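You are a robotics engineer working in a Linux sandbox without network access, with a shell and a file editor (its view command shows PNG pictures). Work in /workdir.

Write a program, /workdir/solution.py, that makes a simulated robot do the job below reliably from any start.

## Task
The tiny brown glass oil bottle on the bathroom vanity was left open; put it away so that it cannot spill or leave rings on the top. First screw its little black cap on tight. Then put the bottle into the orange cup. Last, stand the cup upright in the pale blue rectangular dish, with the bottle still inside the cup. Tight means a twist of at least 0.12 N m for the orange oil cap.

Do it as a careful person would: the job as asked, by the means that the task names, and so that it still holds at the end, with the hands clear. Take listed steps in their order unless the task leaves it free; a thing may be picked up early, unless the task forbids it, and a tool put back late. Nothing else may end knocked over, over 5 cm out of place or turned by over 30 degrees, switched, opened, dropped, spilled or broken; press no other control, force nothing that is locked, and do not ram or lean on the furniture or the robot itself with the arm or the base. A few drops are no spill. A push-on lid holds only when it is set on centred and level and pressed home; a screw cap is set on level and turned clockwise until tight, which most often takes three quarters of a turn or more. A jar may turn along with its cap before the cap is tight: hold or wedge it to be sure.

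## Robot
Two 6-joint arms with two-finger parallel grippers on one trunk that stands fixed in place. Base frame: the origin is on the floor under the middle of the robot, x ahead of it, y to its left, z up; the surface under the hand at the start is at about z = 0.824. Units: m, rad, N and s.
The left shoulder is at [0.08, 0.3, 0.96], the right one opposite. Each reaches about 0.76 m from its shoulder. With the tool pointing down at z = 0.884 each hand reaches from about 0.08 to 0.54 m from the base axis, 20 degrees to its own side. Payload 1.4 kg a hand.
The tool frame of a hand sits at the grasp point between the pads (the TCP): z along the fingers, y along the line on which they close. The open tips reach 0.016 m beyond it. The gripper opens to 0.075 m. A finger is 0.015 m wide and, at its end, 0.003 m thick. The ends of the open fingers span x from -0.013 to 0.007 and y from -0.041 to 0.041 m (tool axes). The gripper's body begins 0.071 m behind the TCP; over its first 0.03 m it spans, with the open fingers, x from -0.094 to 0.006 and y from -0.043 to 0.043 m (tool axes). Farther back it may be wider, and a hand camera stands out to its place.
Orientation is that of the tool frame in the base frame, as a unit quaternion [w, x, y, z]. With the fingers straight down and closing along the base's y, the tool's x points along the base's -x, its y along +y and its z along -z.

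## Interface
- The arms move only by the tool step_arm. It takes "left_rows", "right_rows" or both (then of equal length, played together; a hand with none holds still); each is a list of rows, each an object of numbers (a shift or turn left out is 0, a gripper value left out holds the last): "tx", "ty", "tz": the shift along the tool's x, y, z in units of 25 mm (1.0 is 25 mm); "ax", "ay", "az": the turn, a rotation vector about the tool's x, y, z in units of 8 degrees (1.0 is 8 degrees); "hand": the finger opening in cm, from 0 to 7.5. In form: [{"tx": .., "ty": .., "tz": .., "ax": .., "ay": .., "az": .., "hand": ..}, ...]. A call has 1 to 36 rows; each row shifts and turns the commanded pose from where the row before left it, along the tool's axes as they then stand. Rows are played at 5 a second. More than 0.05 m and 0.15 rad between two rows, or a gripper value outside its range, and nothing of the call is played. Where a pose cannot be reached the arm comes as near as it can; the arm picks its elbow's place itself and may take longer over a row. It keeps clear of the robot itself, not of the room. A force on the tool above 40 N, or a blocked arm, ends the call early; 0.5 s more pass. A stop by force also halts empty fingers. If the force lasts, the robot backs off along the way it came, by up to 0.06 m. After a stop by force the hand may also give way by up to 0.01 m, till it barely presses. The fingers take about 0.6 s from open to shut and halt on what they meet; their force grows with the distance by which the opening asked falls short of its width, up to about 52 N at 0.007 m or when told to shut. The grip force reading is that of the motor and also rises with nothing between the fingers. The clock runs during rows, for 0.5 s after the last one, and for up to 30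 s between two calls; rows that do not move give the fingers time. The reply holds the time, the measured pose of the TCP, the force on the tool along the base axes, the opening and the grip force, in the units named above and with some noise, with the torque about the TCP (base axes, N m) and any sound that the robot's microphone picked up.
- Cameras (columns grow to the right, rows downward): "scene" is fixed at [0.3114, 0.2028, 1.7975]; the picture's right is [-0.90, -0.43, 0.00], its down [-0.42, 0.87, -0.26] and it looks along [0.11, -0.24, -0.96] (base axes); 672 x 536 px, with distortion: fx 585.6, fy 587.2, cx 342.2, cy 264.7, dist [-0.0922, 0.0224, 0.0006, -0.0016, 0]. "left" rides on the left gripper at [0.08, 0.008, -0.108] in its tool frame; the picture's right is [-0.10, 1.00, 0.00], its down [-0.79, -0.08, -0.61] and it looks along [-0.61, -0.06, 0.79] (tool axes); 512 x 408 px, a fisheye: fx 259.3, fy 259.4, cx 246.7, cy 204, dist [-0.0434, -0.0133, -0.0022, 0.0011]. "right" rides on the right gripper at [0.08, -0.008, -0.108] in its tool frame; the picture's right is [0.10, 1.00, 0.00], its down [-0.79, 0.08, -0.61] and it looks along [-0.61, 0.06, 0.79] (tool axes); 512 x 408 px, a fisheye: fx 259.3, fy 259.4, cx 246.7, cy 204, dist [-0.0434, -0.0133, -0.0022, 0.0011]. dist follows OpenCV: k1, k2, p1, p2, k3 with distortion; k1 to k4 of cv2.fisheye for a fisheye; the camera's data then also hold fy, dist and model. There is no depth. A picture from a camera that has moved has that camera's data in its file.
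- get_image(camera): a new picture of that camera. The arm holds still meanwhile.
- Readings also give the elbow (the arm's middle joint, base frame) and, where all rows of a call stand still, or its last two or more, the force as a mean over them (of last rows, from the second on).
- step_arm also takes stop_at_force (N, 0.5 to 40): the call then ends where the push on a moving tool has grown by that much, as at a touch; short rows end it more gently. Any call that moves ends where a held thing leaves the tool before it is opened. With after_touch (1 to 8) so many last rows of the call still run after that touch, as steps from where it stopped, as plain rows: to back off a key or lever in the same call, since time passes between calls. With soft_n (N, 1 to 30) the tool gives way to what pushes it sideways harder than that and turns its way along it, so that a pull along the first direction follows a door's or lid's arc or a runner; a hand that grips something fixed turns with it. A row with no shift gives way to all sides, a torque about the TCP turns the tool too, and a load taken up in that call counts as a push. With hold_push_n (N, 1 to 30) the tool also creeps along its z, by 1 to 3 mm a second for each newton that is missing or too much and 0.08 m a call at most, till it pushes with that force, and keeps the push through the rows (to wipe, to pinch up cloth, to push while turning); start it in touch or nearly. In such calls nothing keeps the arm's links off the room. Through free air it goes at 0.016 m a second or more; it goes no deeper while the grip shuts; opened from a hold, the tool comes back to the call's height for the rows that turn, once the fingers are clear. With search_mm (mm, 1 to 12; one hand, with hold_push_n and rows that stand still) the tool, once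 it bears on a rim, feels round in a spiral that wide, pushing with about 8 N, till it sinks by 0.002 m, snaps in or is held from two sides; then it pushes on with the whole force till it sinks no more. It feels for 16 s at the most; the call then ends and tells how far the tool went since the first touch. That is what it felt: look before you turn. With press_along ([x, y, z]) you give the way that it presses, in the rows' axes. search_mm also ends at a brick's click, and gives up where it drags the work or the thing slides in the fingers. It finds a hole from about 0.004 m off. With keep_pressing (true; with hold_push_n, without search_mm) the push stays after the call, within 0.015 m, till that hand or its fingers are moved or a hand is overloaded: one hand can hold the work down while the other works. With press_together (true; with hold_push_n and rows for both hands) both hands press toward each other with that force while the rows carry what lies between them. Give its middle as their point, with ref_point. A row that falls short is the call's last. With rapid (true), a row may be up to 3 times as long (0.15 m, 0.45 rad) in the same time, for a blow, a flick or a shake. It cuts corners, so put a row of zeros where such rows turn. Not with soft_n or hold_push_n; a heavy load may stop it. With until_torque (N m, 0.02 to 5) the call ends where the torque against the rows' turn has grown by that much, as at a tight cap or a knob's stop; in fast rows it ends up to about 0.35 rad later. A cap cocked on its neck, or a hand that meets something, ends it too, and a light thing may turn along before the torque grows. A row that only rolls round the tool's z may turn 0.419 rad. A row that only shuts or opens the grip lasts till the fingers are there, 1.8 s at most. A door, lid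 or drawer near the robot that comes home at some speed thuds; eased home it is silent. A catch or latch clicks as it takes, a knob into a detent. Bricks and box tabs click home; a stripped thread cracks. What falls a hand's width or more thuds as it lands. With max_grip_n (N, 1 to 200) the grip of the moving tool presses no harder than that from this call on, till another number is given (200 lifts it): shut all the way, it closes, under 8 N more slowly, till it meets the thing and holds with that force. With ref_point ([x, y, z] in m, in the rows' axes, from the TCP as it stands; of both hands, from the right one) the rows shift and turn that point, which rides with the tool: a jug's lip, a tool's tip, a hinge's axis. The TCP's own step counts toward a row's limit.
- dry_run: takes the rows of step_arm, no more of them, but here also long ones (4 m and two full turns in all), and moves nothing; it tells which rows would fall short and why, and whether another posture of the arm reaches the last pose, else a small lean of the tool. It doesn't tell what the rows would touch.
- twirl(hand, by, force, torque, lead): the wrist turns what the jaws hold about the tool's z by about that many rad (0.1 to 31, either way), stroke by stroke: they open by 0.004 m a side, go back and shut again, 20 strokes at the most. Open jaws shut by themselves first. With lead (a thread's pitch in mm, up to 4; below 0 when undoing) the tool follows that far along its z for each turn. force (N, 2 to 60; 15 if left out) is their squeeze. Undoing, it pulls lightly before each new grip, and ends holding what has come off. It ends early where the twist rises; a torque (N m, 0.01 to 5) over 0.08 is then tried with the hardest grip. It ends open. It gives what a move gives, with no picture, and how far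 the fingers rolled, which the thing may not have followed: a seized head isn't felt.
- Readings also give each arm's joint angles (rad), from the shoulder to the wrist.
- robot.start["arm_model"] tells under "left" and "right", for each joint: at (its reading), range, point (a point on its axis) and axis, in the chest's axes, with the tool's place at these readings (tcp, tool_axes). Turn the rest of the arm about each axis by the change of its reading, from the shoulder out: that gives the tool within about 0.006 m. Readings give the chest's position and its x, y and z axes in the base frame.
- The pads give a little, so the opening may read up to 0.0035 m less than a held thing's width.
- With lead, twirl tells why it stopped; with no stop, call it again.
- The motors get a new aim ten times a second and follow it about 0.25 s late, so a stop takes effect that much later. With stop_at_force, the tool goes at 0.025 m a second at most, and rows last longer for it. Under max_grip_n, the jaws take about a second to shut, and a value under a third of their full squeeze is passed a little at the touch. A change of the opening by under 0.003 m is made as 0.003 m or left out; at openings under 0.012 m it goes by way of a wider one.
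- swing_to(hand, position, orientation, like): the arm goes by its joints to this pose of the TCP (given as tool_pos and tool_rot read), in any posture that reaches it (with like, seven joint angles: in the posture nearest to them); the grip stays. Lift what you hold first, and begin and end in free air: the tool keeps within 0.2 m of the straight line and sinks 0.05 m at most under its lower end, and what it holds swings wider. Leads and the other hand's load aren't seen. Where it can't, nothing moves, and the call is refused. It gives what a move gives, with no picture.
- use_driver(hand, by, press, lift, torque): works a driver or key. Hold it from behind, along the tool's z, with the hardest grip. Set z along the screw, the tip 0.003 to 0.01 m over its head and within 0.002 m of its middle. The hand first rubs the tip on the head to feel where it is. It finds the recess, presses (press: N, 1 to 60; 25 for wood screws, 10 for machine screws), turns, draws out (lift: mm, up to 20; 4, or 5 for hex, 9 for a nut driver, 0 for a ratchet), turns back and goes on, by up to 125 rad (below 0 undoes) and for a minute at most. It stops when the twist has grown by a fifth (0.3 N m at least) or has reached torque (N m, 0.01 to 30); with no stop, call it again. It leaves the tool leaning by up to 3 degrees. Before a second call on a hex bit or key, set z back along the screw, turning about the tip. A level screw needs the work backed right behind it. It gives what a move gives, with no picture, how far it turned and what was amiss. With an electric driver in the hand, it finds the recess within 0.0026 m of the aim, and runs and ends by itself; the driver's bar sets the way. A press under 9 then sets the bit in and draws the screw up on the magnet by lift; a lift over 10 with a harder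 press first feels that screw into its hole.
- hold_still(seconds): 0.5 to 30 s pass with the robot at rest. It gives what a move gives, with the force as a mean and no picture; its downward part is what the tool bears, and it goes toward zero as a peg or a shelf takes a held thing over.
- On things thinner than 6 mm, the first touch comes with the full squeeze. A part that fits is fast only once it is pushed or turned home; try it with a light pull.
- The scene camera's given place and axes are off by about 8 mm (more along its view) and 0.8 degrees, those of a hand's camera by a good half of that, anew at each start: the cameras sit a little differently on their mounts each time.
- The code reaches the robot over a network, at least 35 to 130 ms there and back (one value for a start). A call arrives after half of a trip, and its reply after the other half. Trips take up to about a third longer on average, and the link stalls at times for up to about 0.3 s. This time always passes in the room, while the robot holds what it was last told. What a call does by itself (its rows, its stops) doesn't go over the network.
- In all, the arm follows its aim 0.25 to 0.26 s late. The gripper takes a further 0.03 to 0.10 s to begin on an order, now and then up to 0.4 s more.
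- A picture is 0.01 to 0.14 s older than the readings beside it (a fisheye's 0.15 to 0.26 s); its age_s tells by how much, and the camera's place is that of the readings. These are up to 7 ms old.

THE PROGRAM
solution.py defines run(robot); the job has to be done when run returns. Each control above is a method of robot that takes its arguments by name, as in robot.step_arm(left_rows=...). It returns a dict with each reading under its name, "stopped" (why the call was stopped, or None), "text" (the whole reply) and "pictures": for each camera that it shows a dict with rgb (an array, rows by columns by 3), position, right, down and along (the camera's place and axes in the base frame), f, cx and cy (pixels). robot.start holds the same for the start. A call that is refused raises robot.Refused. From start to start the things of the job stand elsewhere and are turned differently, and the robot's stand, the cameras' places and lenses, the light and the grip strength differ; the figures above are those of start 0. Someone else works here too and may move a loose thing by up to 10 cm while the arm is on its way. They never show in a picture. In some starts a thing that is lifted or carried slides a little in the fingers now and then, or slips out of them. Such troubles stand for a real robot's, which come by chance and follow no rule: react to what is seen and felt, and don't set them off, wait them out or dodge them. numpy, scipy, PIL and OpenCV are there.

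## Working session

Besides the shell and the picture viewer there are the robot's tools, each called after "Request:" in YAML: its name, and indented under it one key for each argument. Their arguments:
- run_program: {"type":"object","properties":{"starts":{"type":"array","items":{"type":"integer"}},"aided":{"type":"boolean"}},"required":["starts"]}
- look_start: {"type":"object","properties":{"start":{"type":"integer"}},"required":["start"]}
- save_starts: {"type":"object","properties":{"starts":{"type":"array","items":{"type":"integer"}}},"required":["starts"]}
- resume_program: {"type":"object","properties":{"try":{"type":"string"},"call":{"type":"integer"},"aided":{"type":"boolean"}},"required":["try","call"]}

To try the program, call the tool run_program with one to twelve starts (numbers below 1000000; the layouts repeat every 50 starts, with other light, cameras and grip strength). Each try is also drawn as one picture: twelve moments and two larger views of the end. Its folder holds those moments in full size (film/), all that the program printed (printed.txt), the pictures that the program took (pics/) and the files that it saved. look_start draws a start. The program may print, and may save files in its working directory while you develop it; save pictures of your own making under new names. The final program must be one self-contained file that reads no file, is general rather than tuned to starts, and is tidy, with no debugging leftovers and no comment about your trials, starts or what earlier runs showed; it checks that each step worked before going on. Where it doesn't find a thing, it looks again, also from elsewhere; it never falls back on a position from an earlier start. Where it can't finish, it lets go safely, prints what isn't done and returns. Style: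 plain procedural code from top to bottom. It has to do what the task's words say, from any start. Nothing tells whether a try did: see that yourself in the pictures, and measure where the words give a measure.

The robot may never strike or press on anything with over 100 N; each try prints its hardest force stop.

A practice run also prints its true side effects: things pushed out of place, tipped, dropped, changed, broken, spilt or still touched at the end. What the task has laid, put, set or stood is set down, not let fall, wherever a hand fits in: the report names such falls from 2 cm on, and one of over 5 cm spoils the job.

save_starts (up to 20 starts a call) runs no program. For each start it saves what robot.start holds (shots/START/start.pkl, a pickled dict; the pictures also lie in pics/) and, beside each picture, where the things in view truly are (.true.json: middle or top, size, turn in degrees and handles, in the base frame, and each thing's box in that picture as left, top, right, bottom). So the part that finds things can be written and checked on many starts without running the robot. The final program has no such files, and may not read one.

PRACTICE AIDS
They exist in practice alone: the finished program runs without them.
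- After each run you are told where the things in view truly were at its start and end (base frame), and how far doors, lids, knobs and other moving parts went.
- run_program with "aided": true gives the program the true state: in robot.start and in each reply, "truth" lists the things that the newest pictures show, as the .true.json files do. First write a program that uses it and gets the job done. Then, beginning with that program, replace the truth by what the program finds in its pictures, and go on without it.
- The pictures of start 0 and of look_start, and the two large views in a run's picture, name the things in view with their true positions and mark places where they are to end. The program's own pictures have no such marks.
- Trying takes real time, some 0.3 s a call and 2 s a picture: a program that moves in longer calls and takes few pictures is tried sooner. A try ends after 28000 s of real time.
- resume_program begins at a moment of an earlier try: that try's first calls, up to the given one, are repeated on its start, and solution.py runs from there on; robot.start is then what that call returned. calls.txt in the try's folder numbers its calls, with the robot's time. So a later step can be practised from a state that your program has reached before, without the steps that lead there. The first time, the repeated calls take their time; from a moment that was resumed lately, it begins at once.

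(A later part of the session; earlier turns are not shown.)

```bash
cd /workdir && wc -l src/* && cat mk.sh && cat src/a_base.py
```

```text
  383 src/a_base.py
  437 src/b_see.py
  226 src/c_move.py
   92 src/d_look.py
   85 src/dev.py
  256 src/e_job.py
  214 src/f_cap.py
  208 src/g_run.py
 1901 total
#!/bin/sh
cd /workdir; cat src/a_base.py src/b_see.py src/c_move.py src/d_look.py src/e_job.py src/f_cap.py src/g_run.py "$@" src/dev.py > solution.py
"""Cap the oil bottle, put it into the orange cup and stand the cup in the blue dish."""
import functools

import cv2
import numpy as np
from scipy.ndimage import gaussian_filter, map_coordinates
from scipy.spatial import ConvexHull
from scipy.spatial.transform import Rotation

MM = 0.001
DEG = np.pi / 180
UP = np.array([0.0, 0.0, 1.0])
HANDS = ("left", "right")
JOINTS = [0, 1, 3, 4, 5, 6]
TOP = 0.829

S = {}


# ---------------------------------------------------------------- geometry
# A pose is a pair (position, rotation matrix).

def unit(v):
    return v / (np.linalg.norm(v, axis=-1, keepdims=True) + 1e-12)


def turn(v):
    """Rotation matrix of a rotation vector."""
    return cv2.Rodrigues(np.asarray(v, float))[0]


def turn_of(R):
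    """Rotation vector of a rotation matrix."""
    return Rotation.from_matrix(R).as_rotvec()


def compose(a, b):
    return a[0] + a[1] @ b[0], a[1] @ b[1]


def inverse(a):
    return -a[1].T @ a[0], a[1].T


def apply(pose, points):
    return points @ pose[1].T + pose[0]


def shifted(pose, by):
    return pose[0] + np.asarray(by, float), pose[1]


def turned_about(pose, point, vector):
    R = turn(vector)
    return point + R @ (pose[0] - point), R @ pose[1]


def difference(a, b):
    """Shift and turn, in base axes, that lead from pose b to pose a."""
    return np.r_[a[0] - b[0], turn_of(a[1] @ b[1].T)]


def between(a, b, t):
    d = difference(b, a) * t
    return a[0] + d[:3], turn(d[3:]) @ a[1]


def heading(angle):
    return np.array([np.cos(angle), np.sin(angle), 0.0])


def bearing(v):
    return np.arctan2(v[1], v[0])


def tool_at(point, axes, depth):
    """The tool's pose with these axes that has this point between its pads, depth beyond the TCP."""
    return point - axes[:, 2] * depth, axes


def flat_distance(a, b):
    return float(np.linalg.norm((a - b)[:2]))


def leaning(azimuth, tilt):
    """Tool axes with the fingers tilted from straight down toward azimuth, closing level."""
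    return turn(UP * azimuth) @ turn([0, -tilt, 0]) @ np.diag([-1.0, 1.0, -1.0])


def azimuth_of(pose):
    return bearing(pose[1][:, 2] - pose[1][:, 0])


def tilt_of(pose):
    return np.arctan2(-pose[1][2, 0], -pose[1][2, 2])


# ---------------------------------------------------------------- shapes
# A shape is a list of convex parts, each given by its corners.

def lathe(profile):
    a = np.linspace(0, 2 * np.pi, 48, endpoint=False)
    return np.vstack([np.c_[r * np.cos(a), r * np.sin(a), np.full(48, h)] for r, h in profile]) * MM


def slab(levels):
    return np.array([[x, y, z] for xs, ys, z in levels for x in xs for y in ys], float) * MM


SHAPES = {
    "cap": [lathe([(9.1, 0), (9.1, 15.0), (8.3, 15.8)])],
    "bottle": [lathe([(11.8, 0), (13.6, 2), (13.6, 40), (12.4, 42.7), (7, 49.2)]),
               lathe([(6.9, 49), (6.9, 52)]), lathe([(6, 51), (6, 60)])],
    "cup": [lathe([(26.9, 0), (27.8, 1.5), (33.4, 85.1)])],
}
DISH = np.array([65, 45, 20]) * MM
LABEL_TOP = 37 * MM
NECK_TOP = 60 * MM
CAP_SEAT = 50.5 * MM
CUP_FLOOR = 6 * MM
CUP_MOUTH = 31.5 * MM
DISH_FLOOR = 7 * MM
DISH_CELL = 3 * MM


def radius(name):
    return max(part[:, 0].max() for part in S["shape"][name])


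def height(name):
    return max(part[:, 2].max() for part in S["shape"][name])


# What a hand's camera sees of a finger's edge: tool x, distance from the pad, tool z.
FINGER_EDGE = np.array([[-39.75, 0, -35.81], [-17.52, 0, -1.12], [-4.15, 0, 14.11], [6.08, 0, 13.99],
                        [6.15, 2.55, 14.84], [7.32, 6.75, -13.87], [8.74, 20.35, -50.32]]) * MM


def hand_shape(opening):
    """The fingers, the gripper's body, its motors and the camera on its stalk, in tool axes."""
    levels = [((-6, 6.5), 2.6, 15), ((-28, 7.3), 7, -14), ((-47, 8), 17, -38), ((-66, 8), 22, -50), ((-94, 8), 26, -58)]
    parts = [slab([(xs, (side * opening / MM / 2, side * (opening / MM / 2 + thick)), z)
                   for xs, thick, z in levels[i:i + 2]]) for side in (-1, 1) for i in range(4)]
    wide = max(43, opening / MM / 2 + 27)
    boxes = [((-94, 7), (-wide, wide), -57, -72), ((-94, 6), (-43, 43), -72, -88), ((-94, -76), (-20, 20), -88, -110),
             ((-78, -10), (-34, 34), -88, -190), ((-12, 72), (-14, 14), -116, -130), ((69, 101), (-22, 22), -105, -139)]
    return parts + [slab([(xs, ys, near), (xs, ys, far)]) for xs, ys, near, far in boxes]


# ---------------------------------------------------------------- arms

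def read_pose(hand):
    w, x, y, z = S["now"][hand + "_tool_rot"]
    return np.array(S["now"][hand + "_tool_pos"]), Rotation.from_quat([x, y, z, w]).as_matrix()


def read_joints(hand):
    return np.array(S["now"][hand + "_joint angles"])[JOINTS]


def opening(hand):
    return S["now"][hand + "_width"]


def load_arm(start, hand):
    model = start["arm_model"][hand]
    chest = np.array(start["chest position"]), np.array(start["chest axes"]).T
    axes = Rotation.from_matrix(np.array(model["tool_axes"]).T).as_matrix()
    return {"at": np.array(model["at"])[JOINTS], "range": np.array(model["range"])[JOINTS],
            "points": apply(chest, np.array(model["point"])[JOINTS]),
            "axes": unit(np.array(model["axis"])[JOINTS]) @ chest[1].T,
            "tool": compose(chest, (np.array(model["tcp"]), axes))}


def chain(hand, q):
    """The tool's pose at joint angles q, with a point on each joint's axis and that axis."""
    arm = S["arm"][hand]
    frame, points, axes = (np.zeros(3), np.eye(3)), [], []
    for point, axis, angle in zip(arm["points"], arm["axes"], q - arm["at"]):
        points.append(apply(frame, point))
        axes.append(frame[1] @ axis)
        frame = turned_about(frame, points[-1], axes[-1] * angle)
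    return compose(frame, arm["tool"]), np.array(points), np.array(axes)


def solve_joints(hand, pose, q=None):
    """Joint angles that give this pose with the elbow up, or None."""
    arm = S["arm"][hand]
    low, high = arm["range"][:, 0] - 0.1, arm["range"][:, 1] + 0.1
    low[2] = 0.25
    q = arm["at"] if q is None else q
    for _ in range(25):
        tool, points, axes = chain(hand, q)
        error = difference(pose, tool) * [1, 1, 1, 0.2, 0.2, 0.2]
        if np.linalg.norm(error) < 2e-5:
            return q
        J = np.vstack([np.cross(axes, tool[0] - points).T, 0.2 * axes.T])
        step = J.T @ np.linalg.solve(J @ J.T + 1e-5 * np.eye(6), error)
        q, before = np.clip(q + step * min(1, 0.5 / np.abs(step).max()), low, high), q
        if np.abs(q - before).max() < 1e-5:
            break
    return None


def reachable(hand, pose):
    """Whether the arm takes this true pose with some room left in every joint, and its wrist clear of the chest."""
    q = solve_joints(hand, pose)
    if q is None:
        return False
    q, limits = q - value(("zero", hand)), S["arm"][hand]["range"]
    wrist = chain(hand, q)[1][3]
    if wrist[0] < 0.188 and wrist[2] < 1.02:
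        return False
    return bool(np.all(q > limits[:, 0] + 0.08) and np.all(q < limits[:, 1] - 0.08) and q[2] > 0.45)


def shoulder(hand):
    return S["arm"][hand]["points"][0]


# ---------------------------------------------------------------- belief
# One Gaussian holds what is unknown: how the joints and cameras differ from their readings,
# and where the things are. A thing's pose is kept in the base frame or in the hand that holds it.

def add_unknown(name, spread, mean=0.0):
    n, k = len(S["x"]), len(spread)
    S["slot"][name] = slice(n, n + k)
    S["x"] = np.r_[S["x"], np.zeros(k) + mean]
    S["P"] = np.pad(S["P"], (0, k))
    S["P"][n:, n:] = np.diag(np.square(spread))


def reset_unknown(name, mean, spread):
    s = S["slot"][name]
    S["x"][s] = mean
    S["P"][s, :] = S["P"][:, s] = 0
    S["P"][s, s] = np.diag(np.square(spread))


def loosen(name, spread):
    s = S["slot"][name]
    S["P"][s, s] += np.diag(np.square(spread))


def value(name, x=None):
    return (S["x"] if x is None else x)[S["slot"][name]]


PLAY = np.array([0.13, 0.08, 0.1, 0.12, 0.14, 0.14]) * DEG
BACKLASH = np.array([0.18, 0.0, 0.04, 0.08, 0.1, 0.05]) * DEG


def posture(hand, q, side):
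    """What the errors of an arm depend on: its joints' axes, their load and the side of their play."""
    tool, points, axes = chain(hand, q)
    weights = [(points[2], 2, 15.0), (points[3], 3, 10.0), ((points[5] + tool[0]) / 2, 6, 10.0)]
    load = sum(weight * (np.cross(at - points, -UP) * axes).sum(1) * (np.arange(6) < last)
               for at, last, weight in weights)
    return {"q": q, "points": points, "axes": axes, "load": load, "side": side}


def joint_errors(hand, stance, x=None):
    sag = np.r_[0, value(("sag", hand), x), 0, 0] * (stance["load"] - [0, 6, 3.5, 0.4, 0, 0])
    return value(("zero", hand), x) + value(("play", hand), x) + sag - BACKLASH * stance["side"]


def note_posture(hand):
    """Follows the joints: each one that has moved has a new place within its play."""
    q, old = read_joints(hand), S["stance"][hand]
    moved = q - old["q"]
    keep = np.exp(-np.maximum(np.abs(moved) - 0.001, 0) / 0.03)
    s = S["slot"]["play", hand]
    S["x"][s] *= keep
    S["P"][s, :] *= keep[:, None]
    S["P"][:, s] *= keep
    loosen(("play", hand), PLAY * np.sqrt(1 - keep ** 2))
    S["stance"][hand] = posture(hand, q, np.clip(old["side"] + moved / 0.004, -1, 1))


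def tool_pose(hand, x=None, read=None):
    """Where the tool truly is."""
    stance = S["stance"][hand]
    pose = read or S["read"][hand]
    for point, axis, error in list(zip(stance["points"], stance["axes"], joint_errors(hand, stance, x)))[::-1]:
        pose = turned_about(pose, point, axis * error)
    return pose


def as_read(hand, pose):
    """The reading that the tool will have when it truly is at this pose."""
    q = solve_joints(hand, pose, S["stance"][hand]["q"])
    stance = S["stance"][hand] if q is None else posture(hand, q, S["stance"][hand]["side"])
    for point, axis, error in list(zip(stance["points"], stance["axes"], joint_errors(hand, stance)))[::-1]:
        pose = turned_about(pose, point, -axis * error)
    return pose


def local_pose(name, x=None):
    v = value(name, x)
    return v[:3].copy(), turn(v[3:]) @ S["axes"][name]


def thing_pose(name, x=None):
    holder = S["holder"][name]
    return compose(tool_pose(holder, x), local_pose(name, x)) if holder else local_pose(name, x)


def place_of(name):
    return thing_pose(name)[0]


def slopes(pose_at):
    """How a pose shifts and turns with each unknown."""
    x, (p, R) = S["x"], pose_at(S["x"])
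    J = np.zeros((6, len(x)))
    for i, step in enumerate(np.eye(len(x)) * 1e-6):
        p2, R2 = pose_at(x + step)
        M = R2 @ R.T
        J[:, i] = np.r_[p2 - p, M[2, 1], M[0, 2], M[1, 0]] / 1e-6
    return J


def hand_over(name, holder):
    """From now on the thing rides with this hand (None: it stays where it is)."""
    def local(x):
        pose = thing_pose(name, x)
        return compose(inverse(tool_pose(holder, x)), pose) if holder else pose
    s, (p, R) = S["slot"][name], local(S["x"])
    F = np.eye(len(S["x"]))
    F[s] = slopes(local)
    S["P"] = F @ S["P"] @ F.T
    S["x"][s], S["axes"][name], S["holder"][name] = np.r_[p, 0, 0, 0], R, holder
    loosen(name, [1e-4] * 6)


def stand_at(name, place, spread, floor=TOP):
    """Believes the thing to stand upright at about this place."""
    S["holder"][name], S["axes"][name] = None, np.eye(3)
    reset_unknown(name, [place[0], place[1], floor, 0, 0, 0],
                  [spread, spread, 0.2 * MM if floor == TOP else 2 * MM] + [0.1 * DEG] * 3)
    S["known"].add(name)


def lay_at(name, pose):
    """Believes the thing to lie on its side at about this pose."""
    S["holder"][name], S["axes"][name] = None, pose[1]
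    reset_unknown(name, [*pose[0], 0, 0, 0], [0.03, 0.03, 1.5 * MM, 3 * DEG, 3 * DEG, 10 * DEG])
    S["known"].add(name)


def lean_of(name):
    return np.arccos(np.clip(thing_pose(name)[1][2, 2], -1, 1))


def learn(J, error, spread):
    """Takes in a linear measurement of the unknowns."""
    gain = S["P"] @ J.T @ np.linalg.inv(J @ S["P"] @ J.T + np.diag(np.square(spread)))
    S["x"] = S["x"] + gain @ error
    S["P"] = S["P"] - gain @ J @ S["P"]
    S["P"] = (S["P"] + S["P"].T) / 2


def begin(robot):
    start = robot.start
    S.clear()
    S.update(robot=robot, now=start, x=np.zeros(0), P=np.zeros((0, 0)), slot={}, axes={}, holder={},
             known=set(), arm={}, stance={}, read={}, aim={}, mount={}, white={}, rays={}, vanity=None, dish=None,
             shape=dict(SHAPES), loose=set(SHAPES), grip={}, taken_from={}, done=set(), turned=0.0)
    for hand in HANDS:
        S["arm"][hand] = load_arm(start, hand)
        S["stance"][hand] = posture(hand, read_joints(hand), np.zeros(6))
        S["read"][hand] = S["aim"][hand] = read_pose(hand)
        S["mount"][hand] = compose(inverse(read_pose(hand)), stated_pose(start["pictures"][hand]))
        add_unknown(("zero", hand), np.array([0.6, 0.8, 1.2, 1.5, 1.8, 2.0]) * DEG)
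        add_unknown(("sag", hand), np.array([0.08, 0.15, 0.3]) * DEG, np.array([0.02, 0.2, 0.2]) * DEG)
        add_unknown(("play", hand), PLAY)
        add_unknown(("camera", hand), [4 * MM, 4 * MM, 8 * MM] + [0.35 * DEG] * 3)
    add_unknown(("camera", "scene"), [7 * MM, 7 * MM, 14 * MM] + [0.7 * DEG] * 3)
    for name in SHAPES:
        add_unknown(name, [1.0] * 6)
        S["holder"][name], S["axes"][name] = None, np.eye(3)
```

```bash
cd /workdir && cat src/e_job.py
```

```text
# ---------------------------------------------------------------- taking and setting down
# A grip: its height on the thing, its depth beyond the TCP, the opening before it, the width it should meet,
# its force, and the heights between which the thing stands out of the fingers.

GRIPS = {
    "cap": {"thing": "cap", "height": 14 * MM, "depth": 8 * MM, "open": 0.034, "width": 0.0182, "force": 35,
            "bare": (-1, 2 * MM)},
    "waist": {"thing": "bottle", "height": 27 * MM, "depth": 5 * MM, "open": 0.054, "width": 0.027, "force": 35,
              "bare": (44 * MM, 1)},
    "body": {"thing": "bottle", "height": 19 * MM, "depth": 7 * MM, "open": 0.05, "width": 0.027, "force": 50,
             "bare": (44 * MM, 1)},
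    "top": {"thing": "bottle", "height": 64 * MM, "depth": 8 * MM, "open": 0.03, "width": 0.0182, "force": 42,
            "bare": (-1, 48 * MM)},
    "swivel": {"thing": "bottle", "height": 60 * MM, "depth": 9 * MM, "open": 0.04, "width": 0.0182, "force": 2,
               "bare": (-1, 48 * MM)},
    "cup": {"thing": "cup", "height": 68 * MM, "depth": 2 * MM, "open": 0.075, "width": 0.064, "force": 12},
}
CAP_TILTS = (30, 35, 40, 45, 50, 55)
WAIST_TILTS = (40, 30, 50, 20)
TOP_TILTS = (25, 30, 35, 40)
CUP_TILTS = (45, 50, 55, 60, 40, 65, 30)
LOW = 0.012


def grip_pose(grip, place, azimuth, tilt):
    return tool_at(place + UP * grip["height"], leaning(azimuth, tilt), grip["depth"])


def place_for(grip):
    """Where a thing is for this grip: one that lies counts as standing under the part that is gripped."""
    return apply(thing_pose(grip["thing"]), UP * grip["height"]) - UP * grip["height"]


def way_in(grip, azimuth):
    """Where the hand looks from before it closes in, and where it stops on the way, from the grip's pose."""
    if grip is GRIPS["cup"]:
        return [UP * 0.03 - heading(azimuth) * 0.06, UP * 0.008 - heading(azimuth) * 0.035]
    return [UP * 0.07, UP * 0.03] if grip["width"] > 0.02 else [UP * 0.05, UP * 0.018]


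def room_for(hand, grip, place, azimuth, tilt, offsets=(), ignore=(), partner=None):
    """The clearance of a grip on a thing at this place, also at these offsets from it; negative if out of reach."""
    poses = [shifted(grip_pose(grip, place, azimuth, tilt), offset) for offset in [0 * UP, *offsets]]
    if not all(reachable(hand, pose) for pose in poses[::-1]):
        return -1.0
    return min(clearances(hand, pose, grip["open"], (grip["thing"], *ignore), partner).min() for pose in poses)


def best_azimuth(hand, grip, place, tilt, lift, ignore=(), least_room=0.008):
    """The best side from which to grip a thing at this place and lift it so far, as merit (-1 if none) and azimuth."""
    radial = bearing(place - shoulder(hand))
    best = (-1.0, radial)
    for swing in sorted(np.arange(-60, 61, 10) * DEG, key=abs):
        cost = 0.008 * abs(swing)
        if 0.025 - cost > best[0]:
            gap = room_for(hand, grip, place, radial + swing, tilt, way_in(grip, radial + swing) + [UP * lift], ignore)
            if gap > least_room:
                best = max(best, (min(gap, 0.025) - cost, radial + swing))
    return best


def plan_carry(hands, grip, goal, lift, tilts, ignore=()):
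    """The hand, tilt and first azimuth that suit both taking a thing and bringing it down at goal, or None.

    If it can be, the goal stays within reach when the thing tips a little in the fingers.
    """
    for slack in np.array([4, 2, 0]) * DEG:
        plans = []
        for hand in hands:
            for rank, tilt in enumerate(np.array(tilts) * DEG):
                merit, azimuth = best_azimuth(hand, grip, place_of(grip["thing"]), tilt, lift)
                for tipped in (slack, 0):
                    if goal is not None and merit > -1:
                        merit = min(merit, best_azimuth(hand, grip, goal, tilt - tipped, lift, ignore)[0])
                if merit > -1:
                    plans.append((merit - 0.001 * rank, hand, tilt, azimuth))
                if merit > 0.02:
                    break
        if plans:
            return max(plans)[1:]
    return None


def take_up(hand, grip):
    """The thing now rides with the hand, whose fingers have drawn it to their middle."""
    name = grip["thing"]
    S["loose"].discard(name)
    S["grip"][hand], S["taken_from"][name] = grip, place_of(name)
    hand_over(name, hand)
    loosen(name, [0.7 * MM, 4 * MM, 0.7 * MM, 2 * DEG, 1 * DEG, 2 * DEG])
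    foot, axes = local_pose(name)
    J = slopes(lambda x: local_pose(name, x))
    lean = np.cross(axes[:, 2], [0, 1, 0]) @ J[3:]
    learn(np.array([J[1] + grip["height"] * lean, lean]),
          -np.array([foot[1] + grip["height"] * axes[1, 2], axes[1, 2]]), [0.3 * MM, 0.4 * DEG])


def allow_sliding(name, by, tipping):
    """Lets the next picture move a held thing along the pads and tip it about the grip."""
    s, foot = S["slot"][name], local_pose(name)[0]
    pivot = UP * S["grip"][S["holder"][name]]["depth"]
    ways = np.array([[by, 0, 0, 0, 0, 0], [0, 0, by, 0, 0, 0],
                     np.r_[np.cross([0, 1, 0], foot - pivot), 0, 1, 0] * tipping])
    S["P"][s, s] += ways.T @ ways


def holds(hand, grip):
    return abs(opening(hand) - grip["width"]) < (0.008 if grip is GRIPS["cup"] else 0.003)


def grasp(hand, grip, azimuth, tilt):
    """Closes in on a thing under the eye of the hand's camera and grips it."""
    name = grip["thing"]
    far, near = way_in(grip, azimuth)
    set_fingers(hand, grip["open"])
    travel(hand, shifted(grip_pose(grip, place_for(grip), azimuth, tilt), far))
    seen, moved = look(hand)
    if moved or look("scene")[1]:
        raise Trouble("something has been moved")
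    if name not in seen:
        S["known"].discard(name)
        raise Trouble(f"the {name} is not where it was")
    for offset, step in ((near, 0.01), (0 * UP, 0.005)):
        pose = shifted(grip_pose(grip, place_for(grip), azimuth, tilt), offset)
        go(hand, pose, step=step)
        settle(hand, pose, 2 * MM, 2)
        if look(hand)[1]:
            go(hand, shifted(pose, far - offset), step=0.008)
            raise Trouble("something has been moved")
    settle(hand, grip_pose(grip, place_for(grip), azimuth, tilt), (2.5 if grip is GRIPS["cup"] else 1.3) * MM, 2)
    set_fingers(hand, 0, grip["force"])
    take_up(hand, grip)
    if not holds(hand, grip):
        raise Trouble(f"the fingers did not close on the {name}")


def bringing(name, place, azimuth, axis=UP):
    """The pose of the hand that holds a thing which puts it on this place, along this axis."""
    foot, axes = thing_pose(name)
    righting = unit(np.cross(axes[:, 2], axis)) * np.arccos(min(1.0, axes[:, 2] @ axis))
    pose = turned_about(tool_pose(S["holder"][name]), foot, righting)
    swing = (azimuth - azimuth_of(pose) + np.pi) % (2 * np.pi) - np.pi
    return shifted(turned_about(pose, foot, axis * swing), place - foot)


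def check_load(hand):
    """Makes sure that the hand still holds its thing, and sees how that now sits in the fingers."""
    grip = S["grip"][hand]
    for by, tipping in ((2 * MM, 1 * DEG), (5 * MM, 6 * DEG)):
        if not holds(hand, grip):
            raise Trouble(f"the {grip['thing']} has slipped out")
        if grip is not GRIPS["cap"]:
            allow_sliding(grip["thing"], by, tipping)
        if grip["thing"] in look(hand)[0] or grip is GRIPS["cap"]:
            break


def pick_up(hands, grip, goal, lift, tilts, ignore=()):
    """Grips a thing in a way that also suits its goal. Gives the hand that has it."""
    plan = plan_carry(hands, grip, goal, lift, tilts, ignore)
    if not plan:
        raise Trouble(f"no hand can take the {grip['thing']} where it has to go")
    hand, tilt, azimuth = plan
    grasp(hand, grip, azimuth, tilt)
    return hand


def raise_to(hand, lift):
    """Lifts what the hand holds straight up, until its foot is so high over the top."""
    missing = TOP + lift - place_of(S["grip"][hand]["thing"])[2]
    if missing > 0.003 and command(hand, [shifted(S["aim"][hand], UP * missing)], step=0.008):
        raise Trouble(f"the {hand} hand was stopped while lifting")


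def azimuth_for(hand, place, lift, ignore=()):
    """The side from which the hand can bring what it holds upright over this place and down onto it, or None."""
    grip = S["grip"][hand]
    tilt = tilt_of(bringing(grip["thing"], place, azimuth_of(tool_pose(hand))))
    merit, azimuth = best_azimuth(hand, grip, place, tilt + 1 * DEG, lift, ignore, 0.003)
    return azimuth if merit > -1 else None


def carry(hand, place, lift, ignore=()):
    """Carries what the hand holds, upright and so high over the top, to this place."""
    name = S["grip"][hand]["thing"]
    raise_to(hand, lift)
    check_load(hand)
    azimuth = azimuth_for(hand, place, lift, ignore)
    if azimuth is None:
        raise Trouble(f"the {name}, as it sits in the fingers, cannot be brought to its place")
    goal = bringing(name, np.r_[place[:2], TOP + lift], azimuth)
    travel(hand, goal, goal[0][2] - TOP, step=0.012, swing=0.06)
    check_load(hand)


def lower(hand, place):
    """Lowers what the hand holds onto this place until it stands."""
    name, azimuth = S["grip"][hand]["thing"], azimuth_of(tool_pose(hand))
    go(hand, bringing(name, place + UP * 0.008, azimuth), step=0.006)
    settle(hand, bringing(name, place + UP * 0.006, azimuth), 2 * MM, 2)
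    ease(hand, -UP * (place_of(name)[2] - place[2] + 0.003))
    if place_of(name)[2] > place[2] + 0.006:
        raise Trouble(f"the {name} does not come down")


def release(hand, floor=TOP):
    """Opens the fingers on a thing that stands, and draws the hand back."""
    grip, pose = S["grip"].pop(hand), tool_pose(hand)
    place = place_of(grip["thing"])
    set_fingers(hand, grip["open"])
    stand_at(grip["thing"], place, 3 * MM, floor)
    S["loose"].add(grip["thing"])
    go(hand, *[shifted(pose, offset) for offset in way_in(grip, azimuth_of(pose))[::-1]], step=0.008)


def shift_thing(grip, goal, tilts):
    """Stands a thing elsewhere on the top, keeping it just above the top on the way."""
    hand = pick_up(HANDS, grip, goal, LOW, tilts)
    carry(hand, goal, LOW)
    lower(hand, goal)
    release(hand)
    look(hand)
    park(hand)


def front_places(name, depths):
    """Places along the top's front, the nearest to this thing first, and the gap that it would have there."""
    places = apply(S["vanity"], grid(depths, np.arange(0.05, 0.42, 0.02))).reshape(-1, 3)
    return [(place, gaps_to_things(place[None], [name]).min() - radius(name))
            for place in sorted(places, key=lambda place: flat_distance(place, place_of(name)))]


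def set_down(hand, wishes):
    """Lifts what the hand holds clear, and stands it on the first free one of these places or else along the front."""
    name = S["grip"][hand]["thing"]
    load = apply(thing_pose(name), S["shape"][name][0])
    rise = next(rise for rise in np.arange(0, 0.2, 0.004) if gaps_to_things(load + UP * rise, [name]).min() > 0.01)
    lift = max(LOW, place_of(name)[2] - TOP + rise)
    for place in wishes + [place for depth in (0.045, 0.03) for place, _ in front_places(name, [depth])]:
        free = abs(place[2] - TOP) < 0.005 and gaps_to_things(place[None], [name]).min() > radius(name) + 0.02
        if free and azimuth_for(hand, place, lift) is not None:
            carry(hand, place, lift)
            lower(hand, place)
            break
    else:
        command(hand, [shifted(read_pose(hand), UP * (TOP - load[:, 2].min()))], step=0.005)
    release(hand)


def move_cup(near):
    """Stands the cup on another place along the front, with room round it and as near to this thing as may be."""
    places = [(min(gap, 0.065) - 0.1 * flat_distance(place, place_of(near)), place)
              for place, gap in front_places("cup", [0.045]) if flat_distance(place, place_of("cup")) > 0.025]
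    shift_thing(GRIPS["cup"], max(places, key=lambda entry: entry[0])[1], CUP_TILTS)
```

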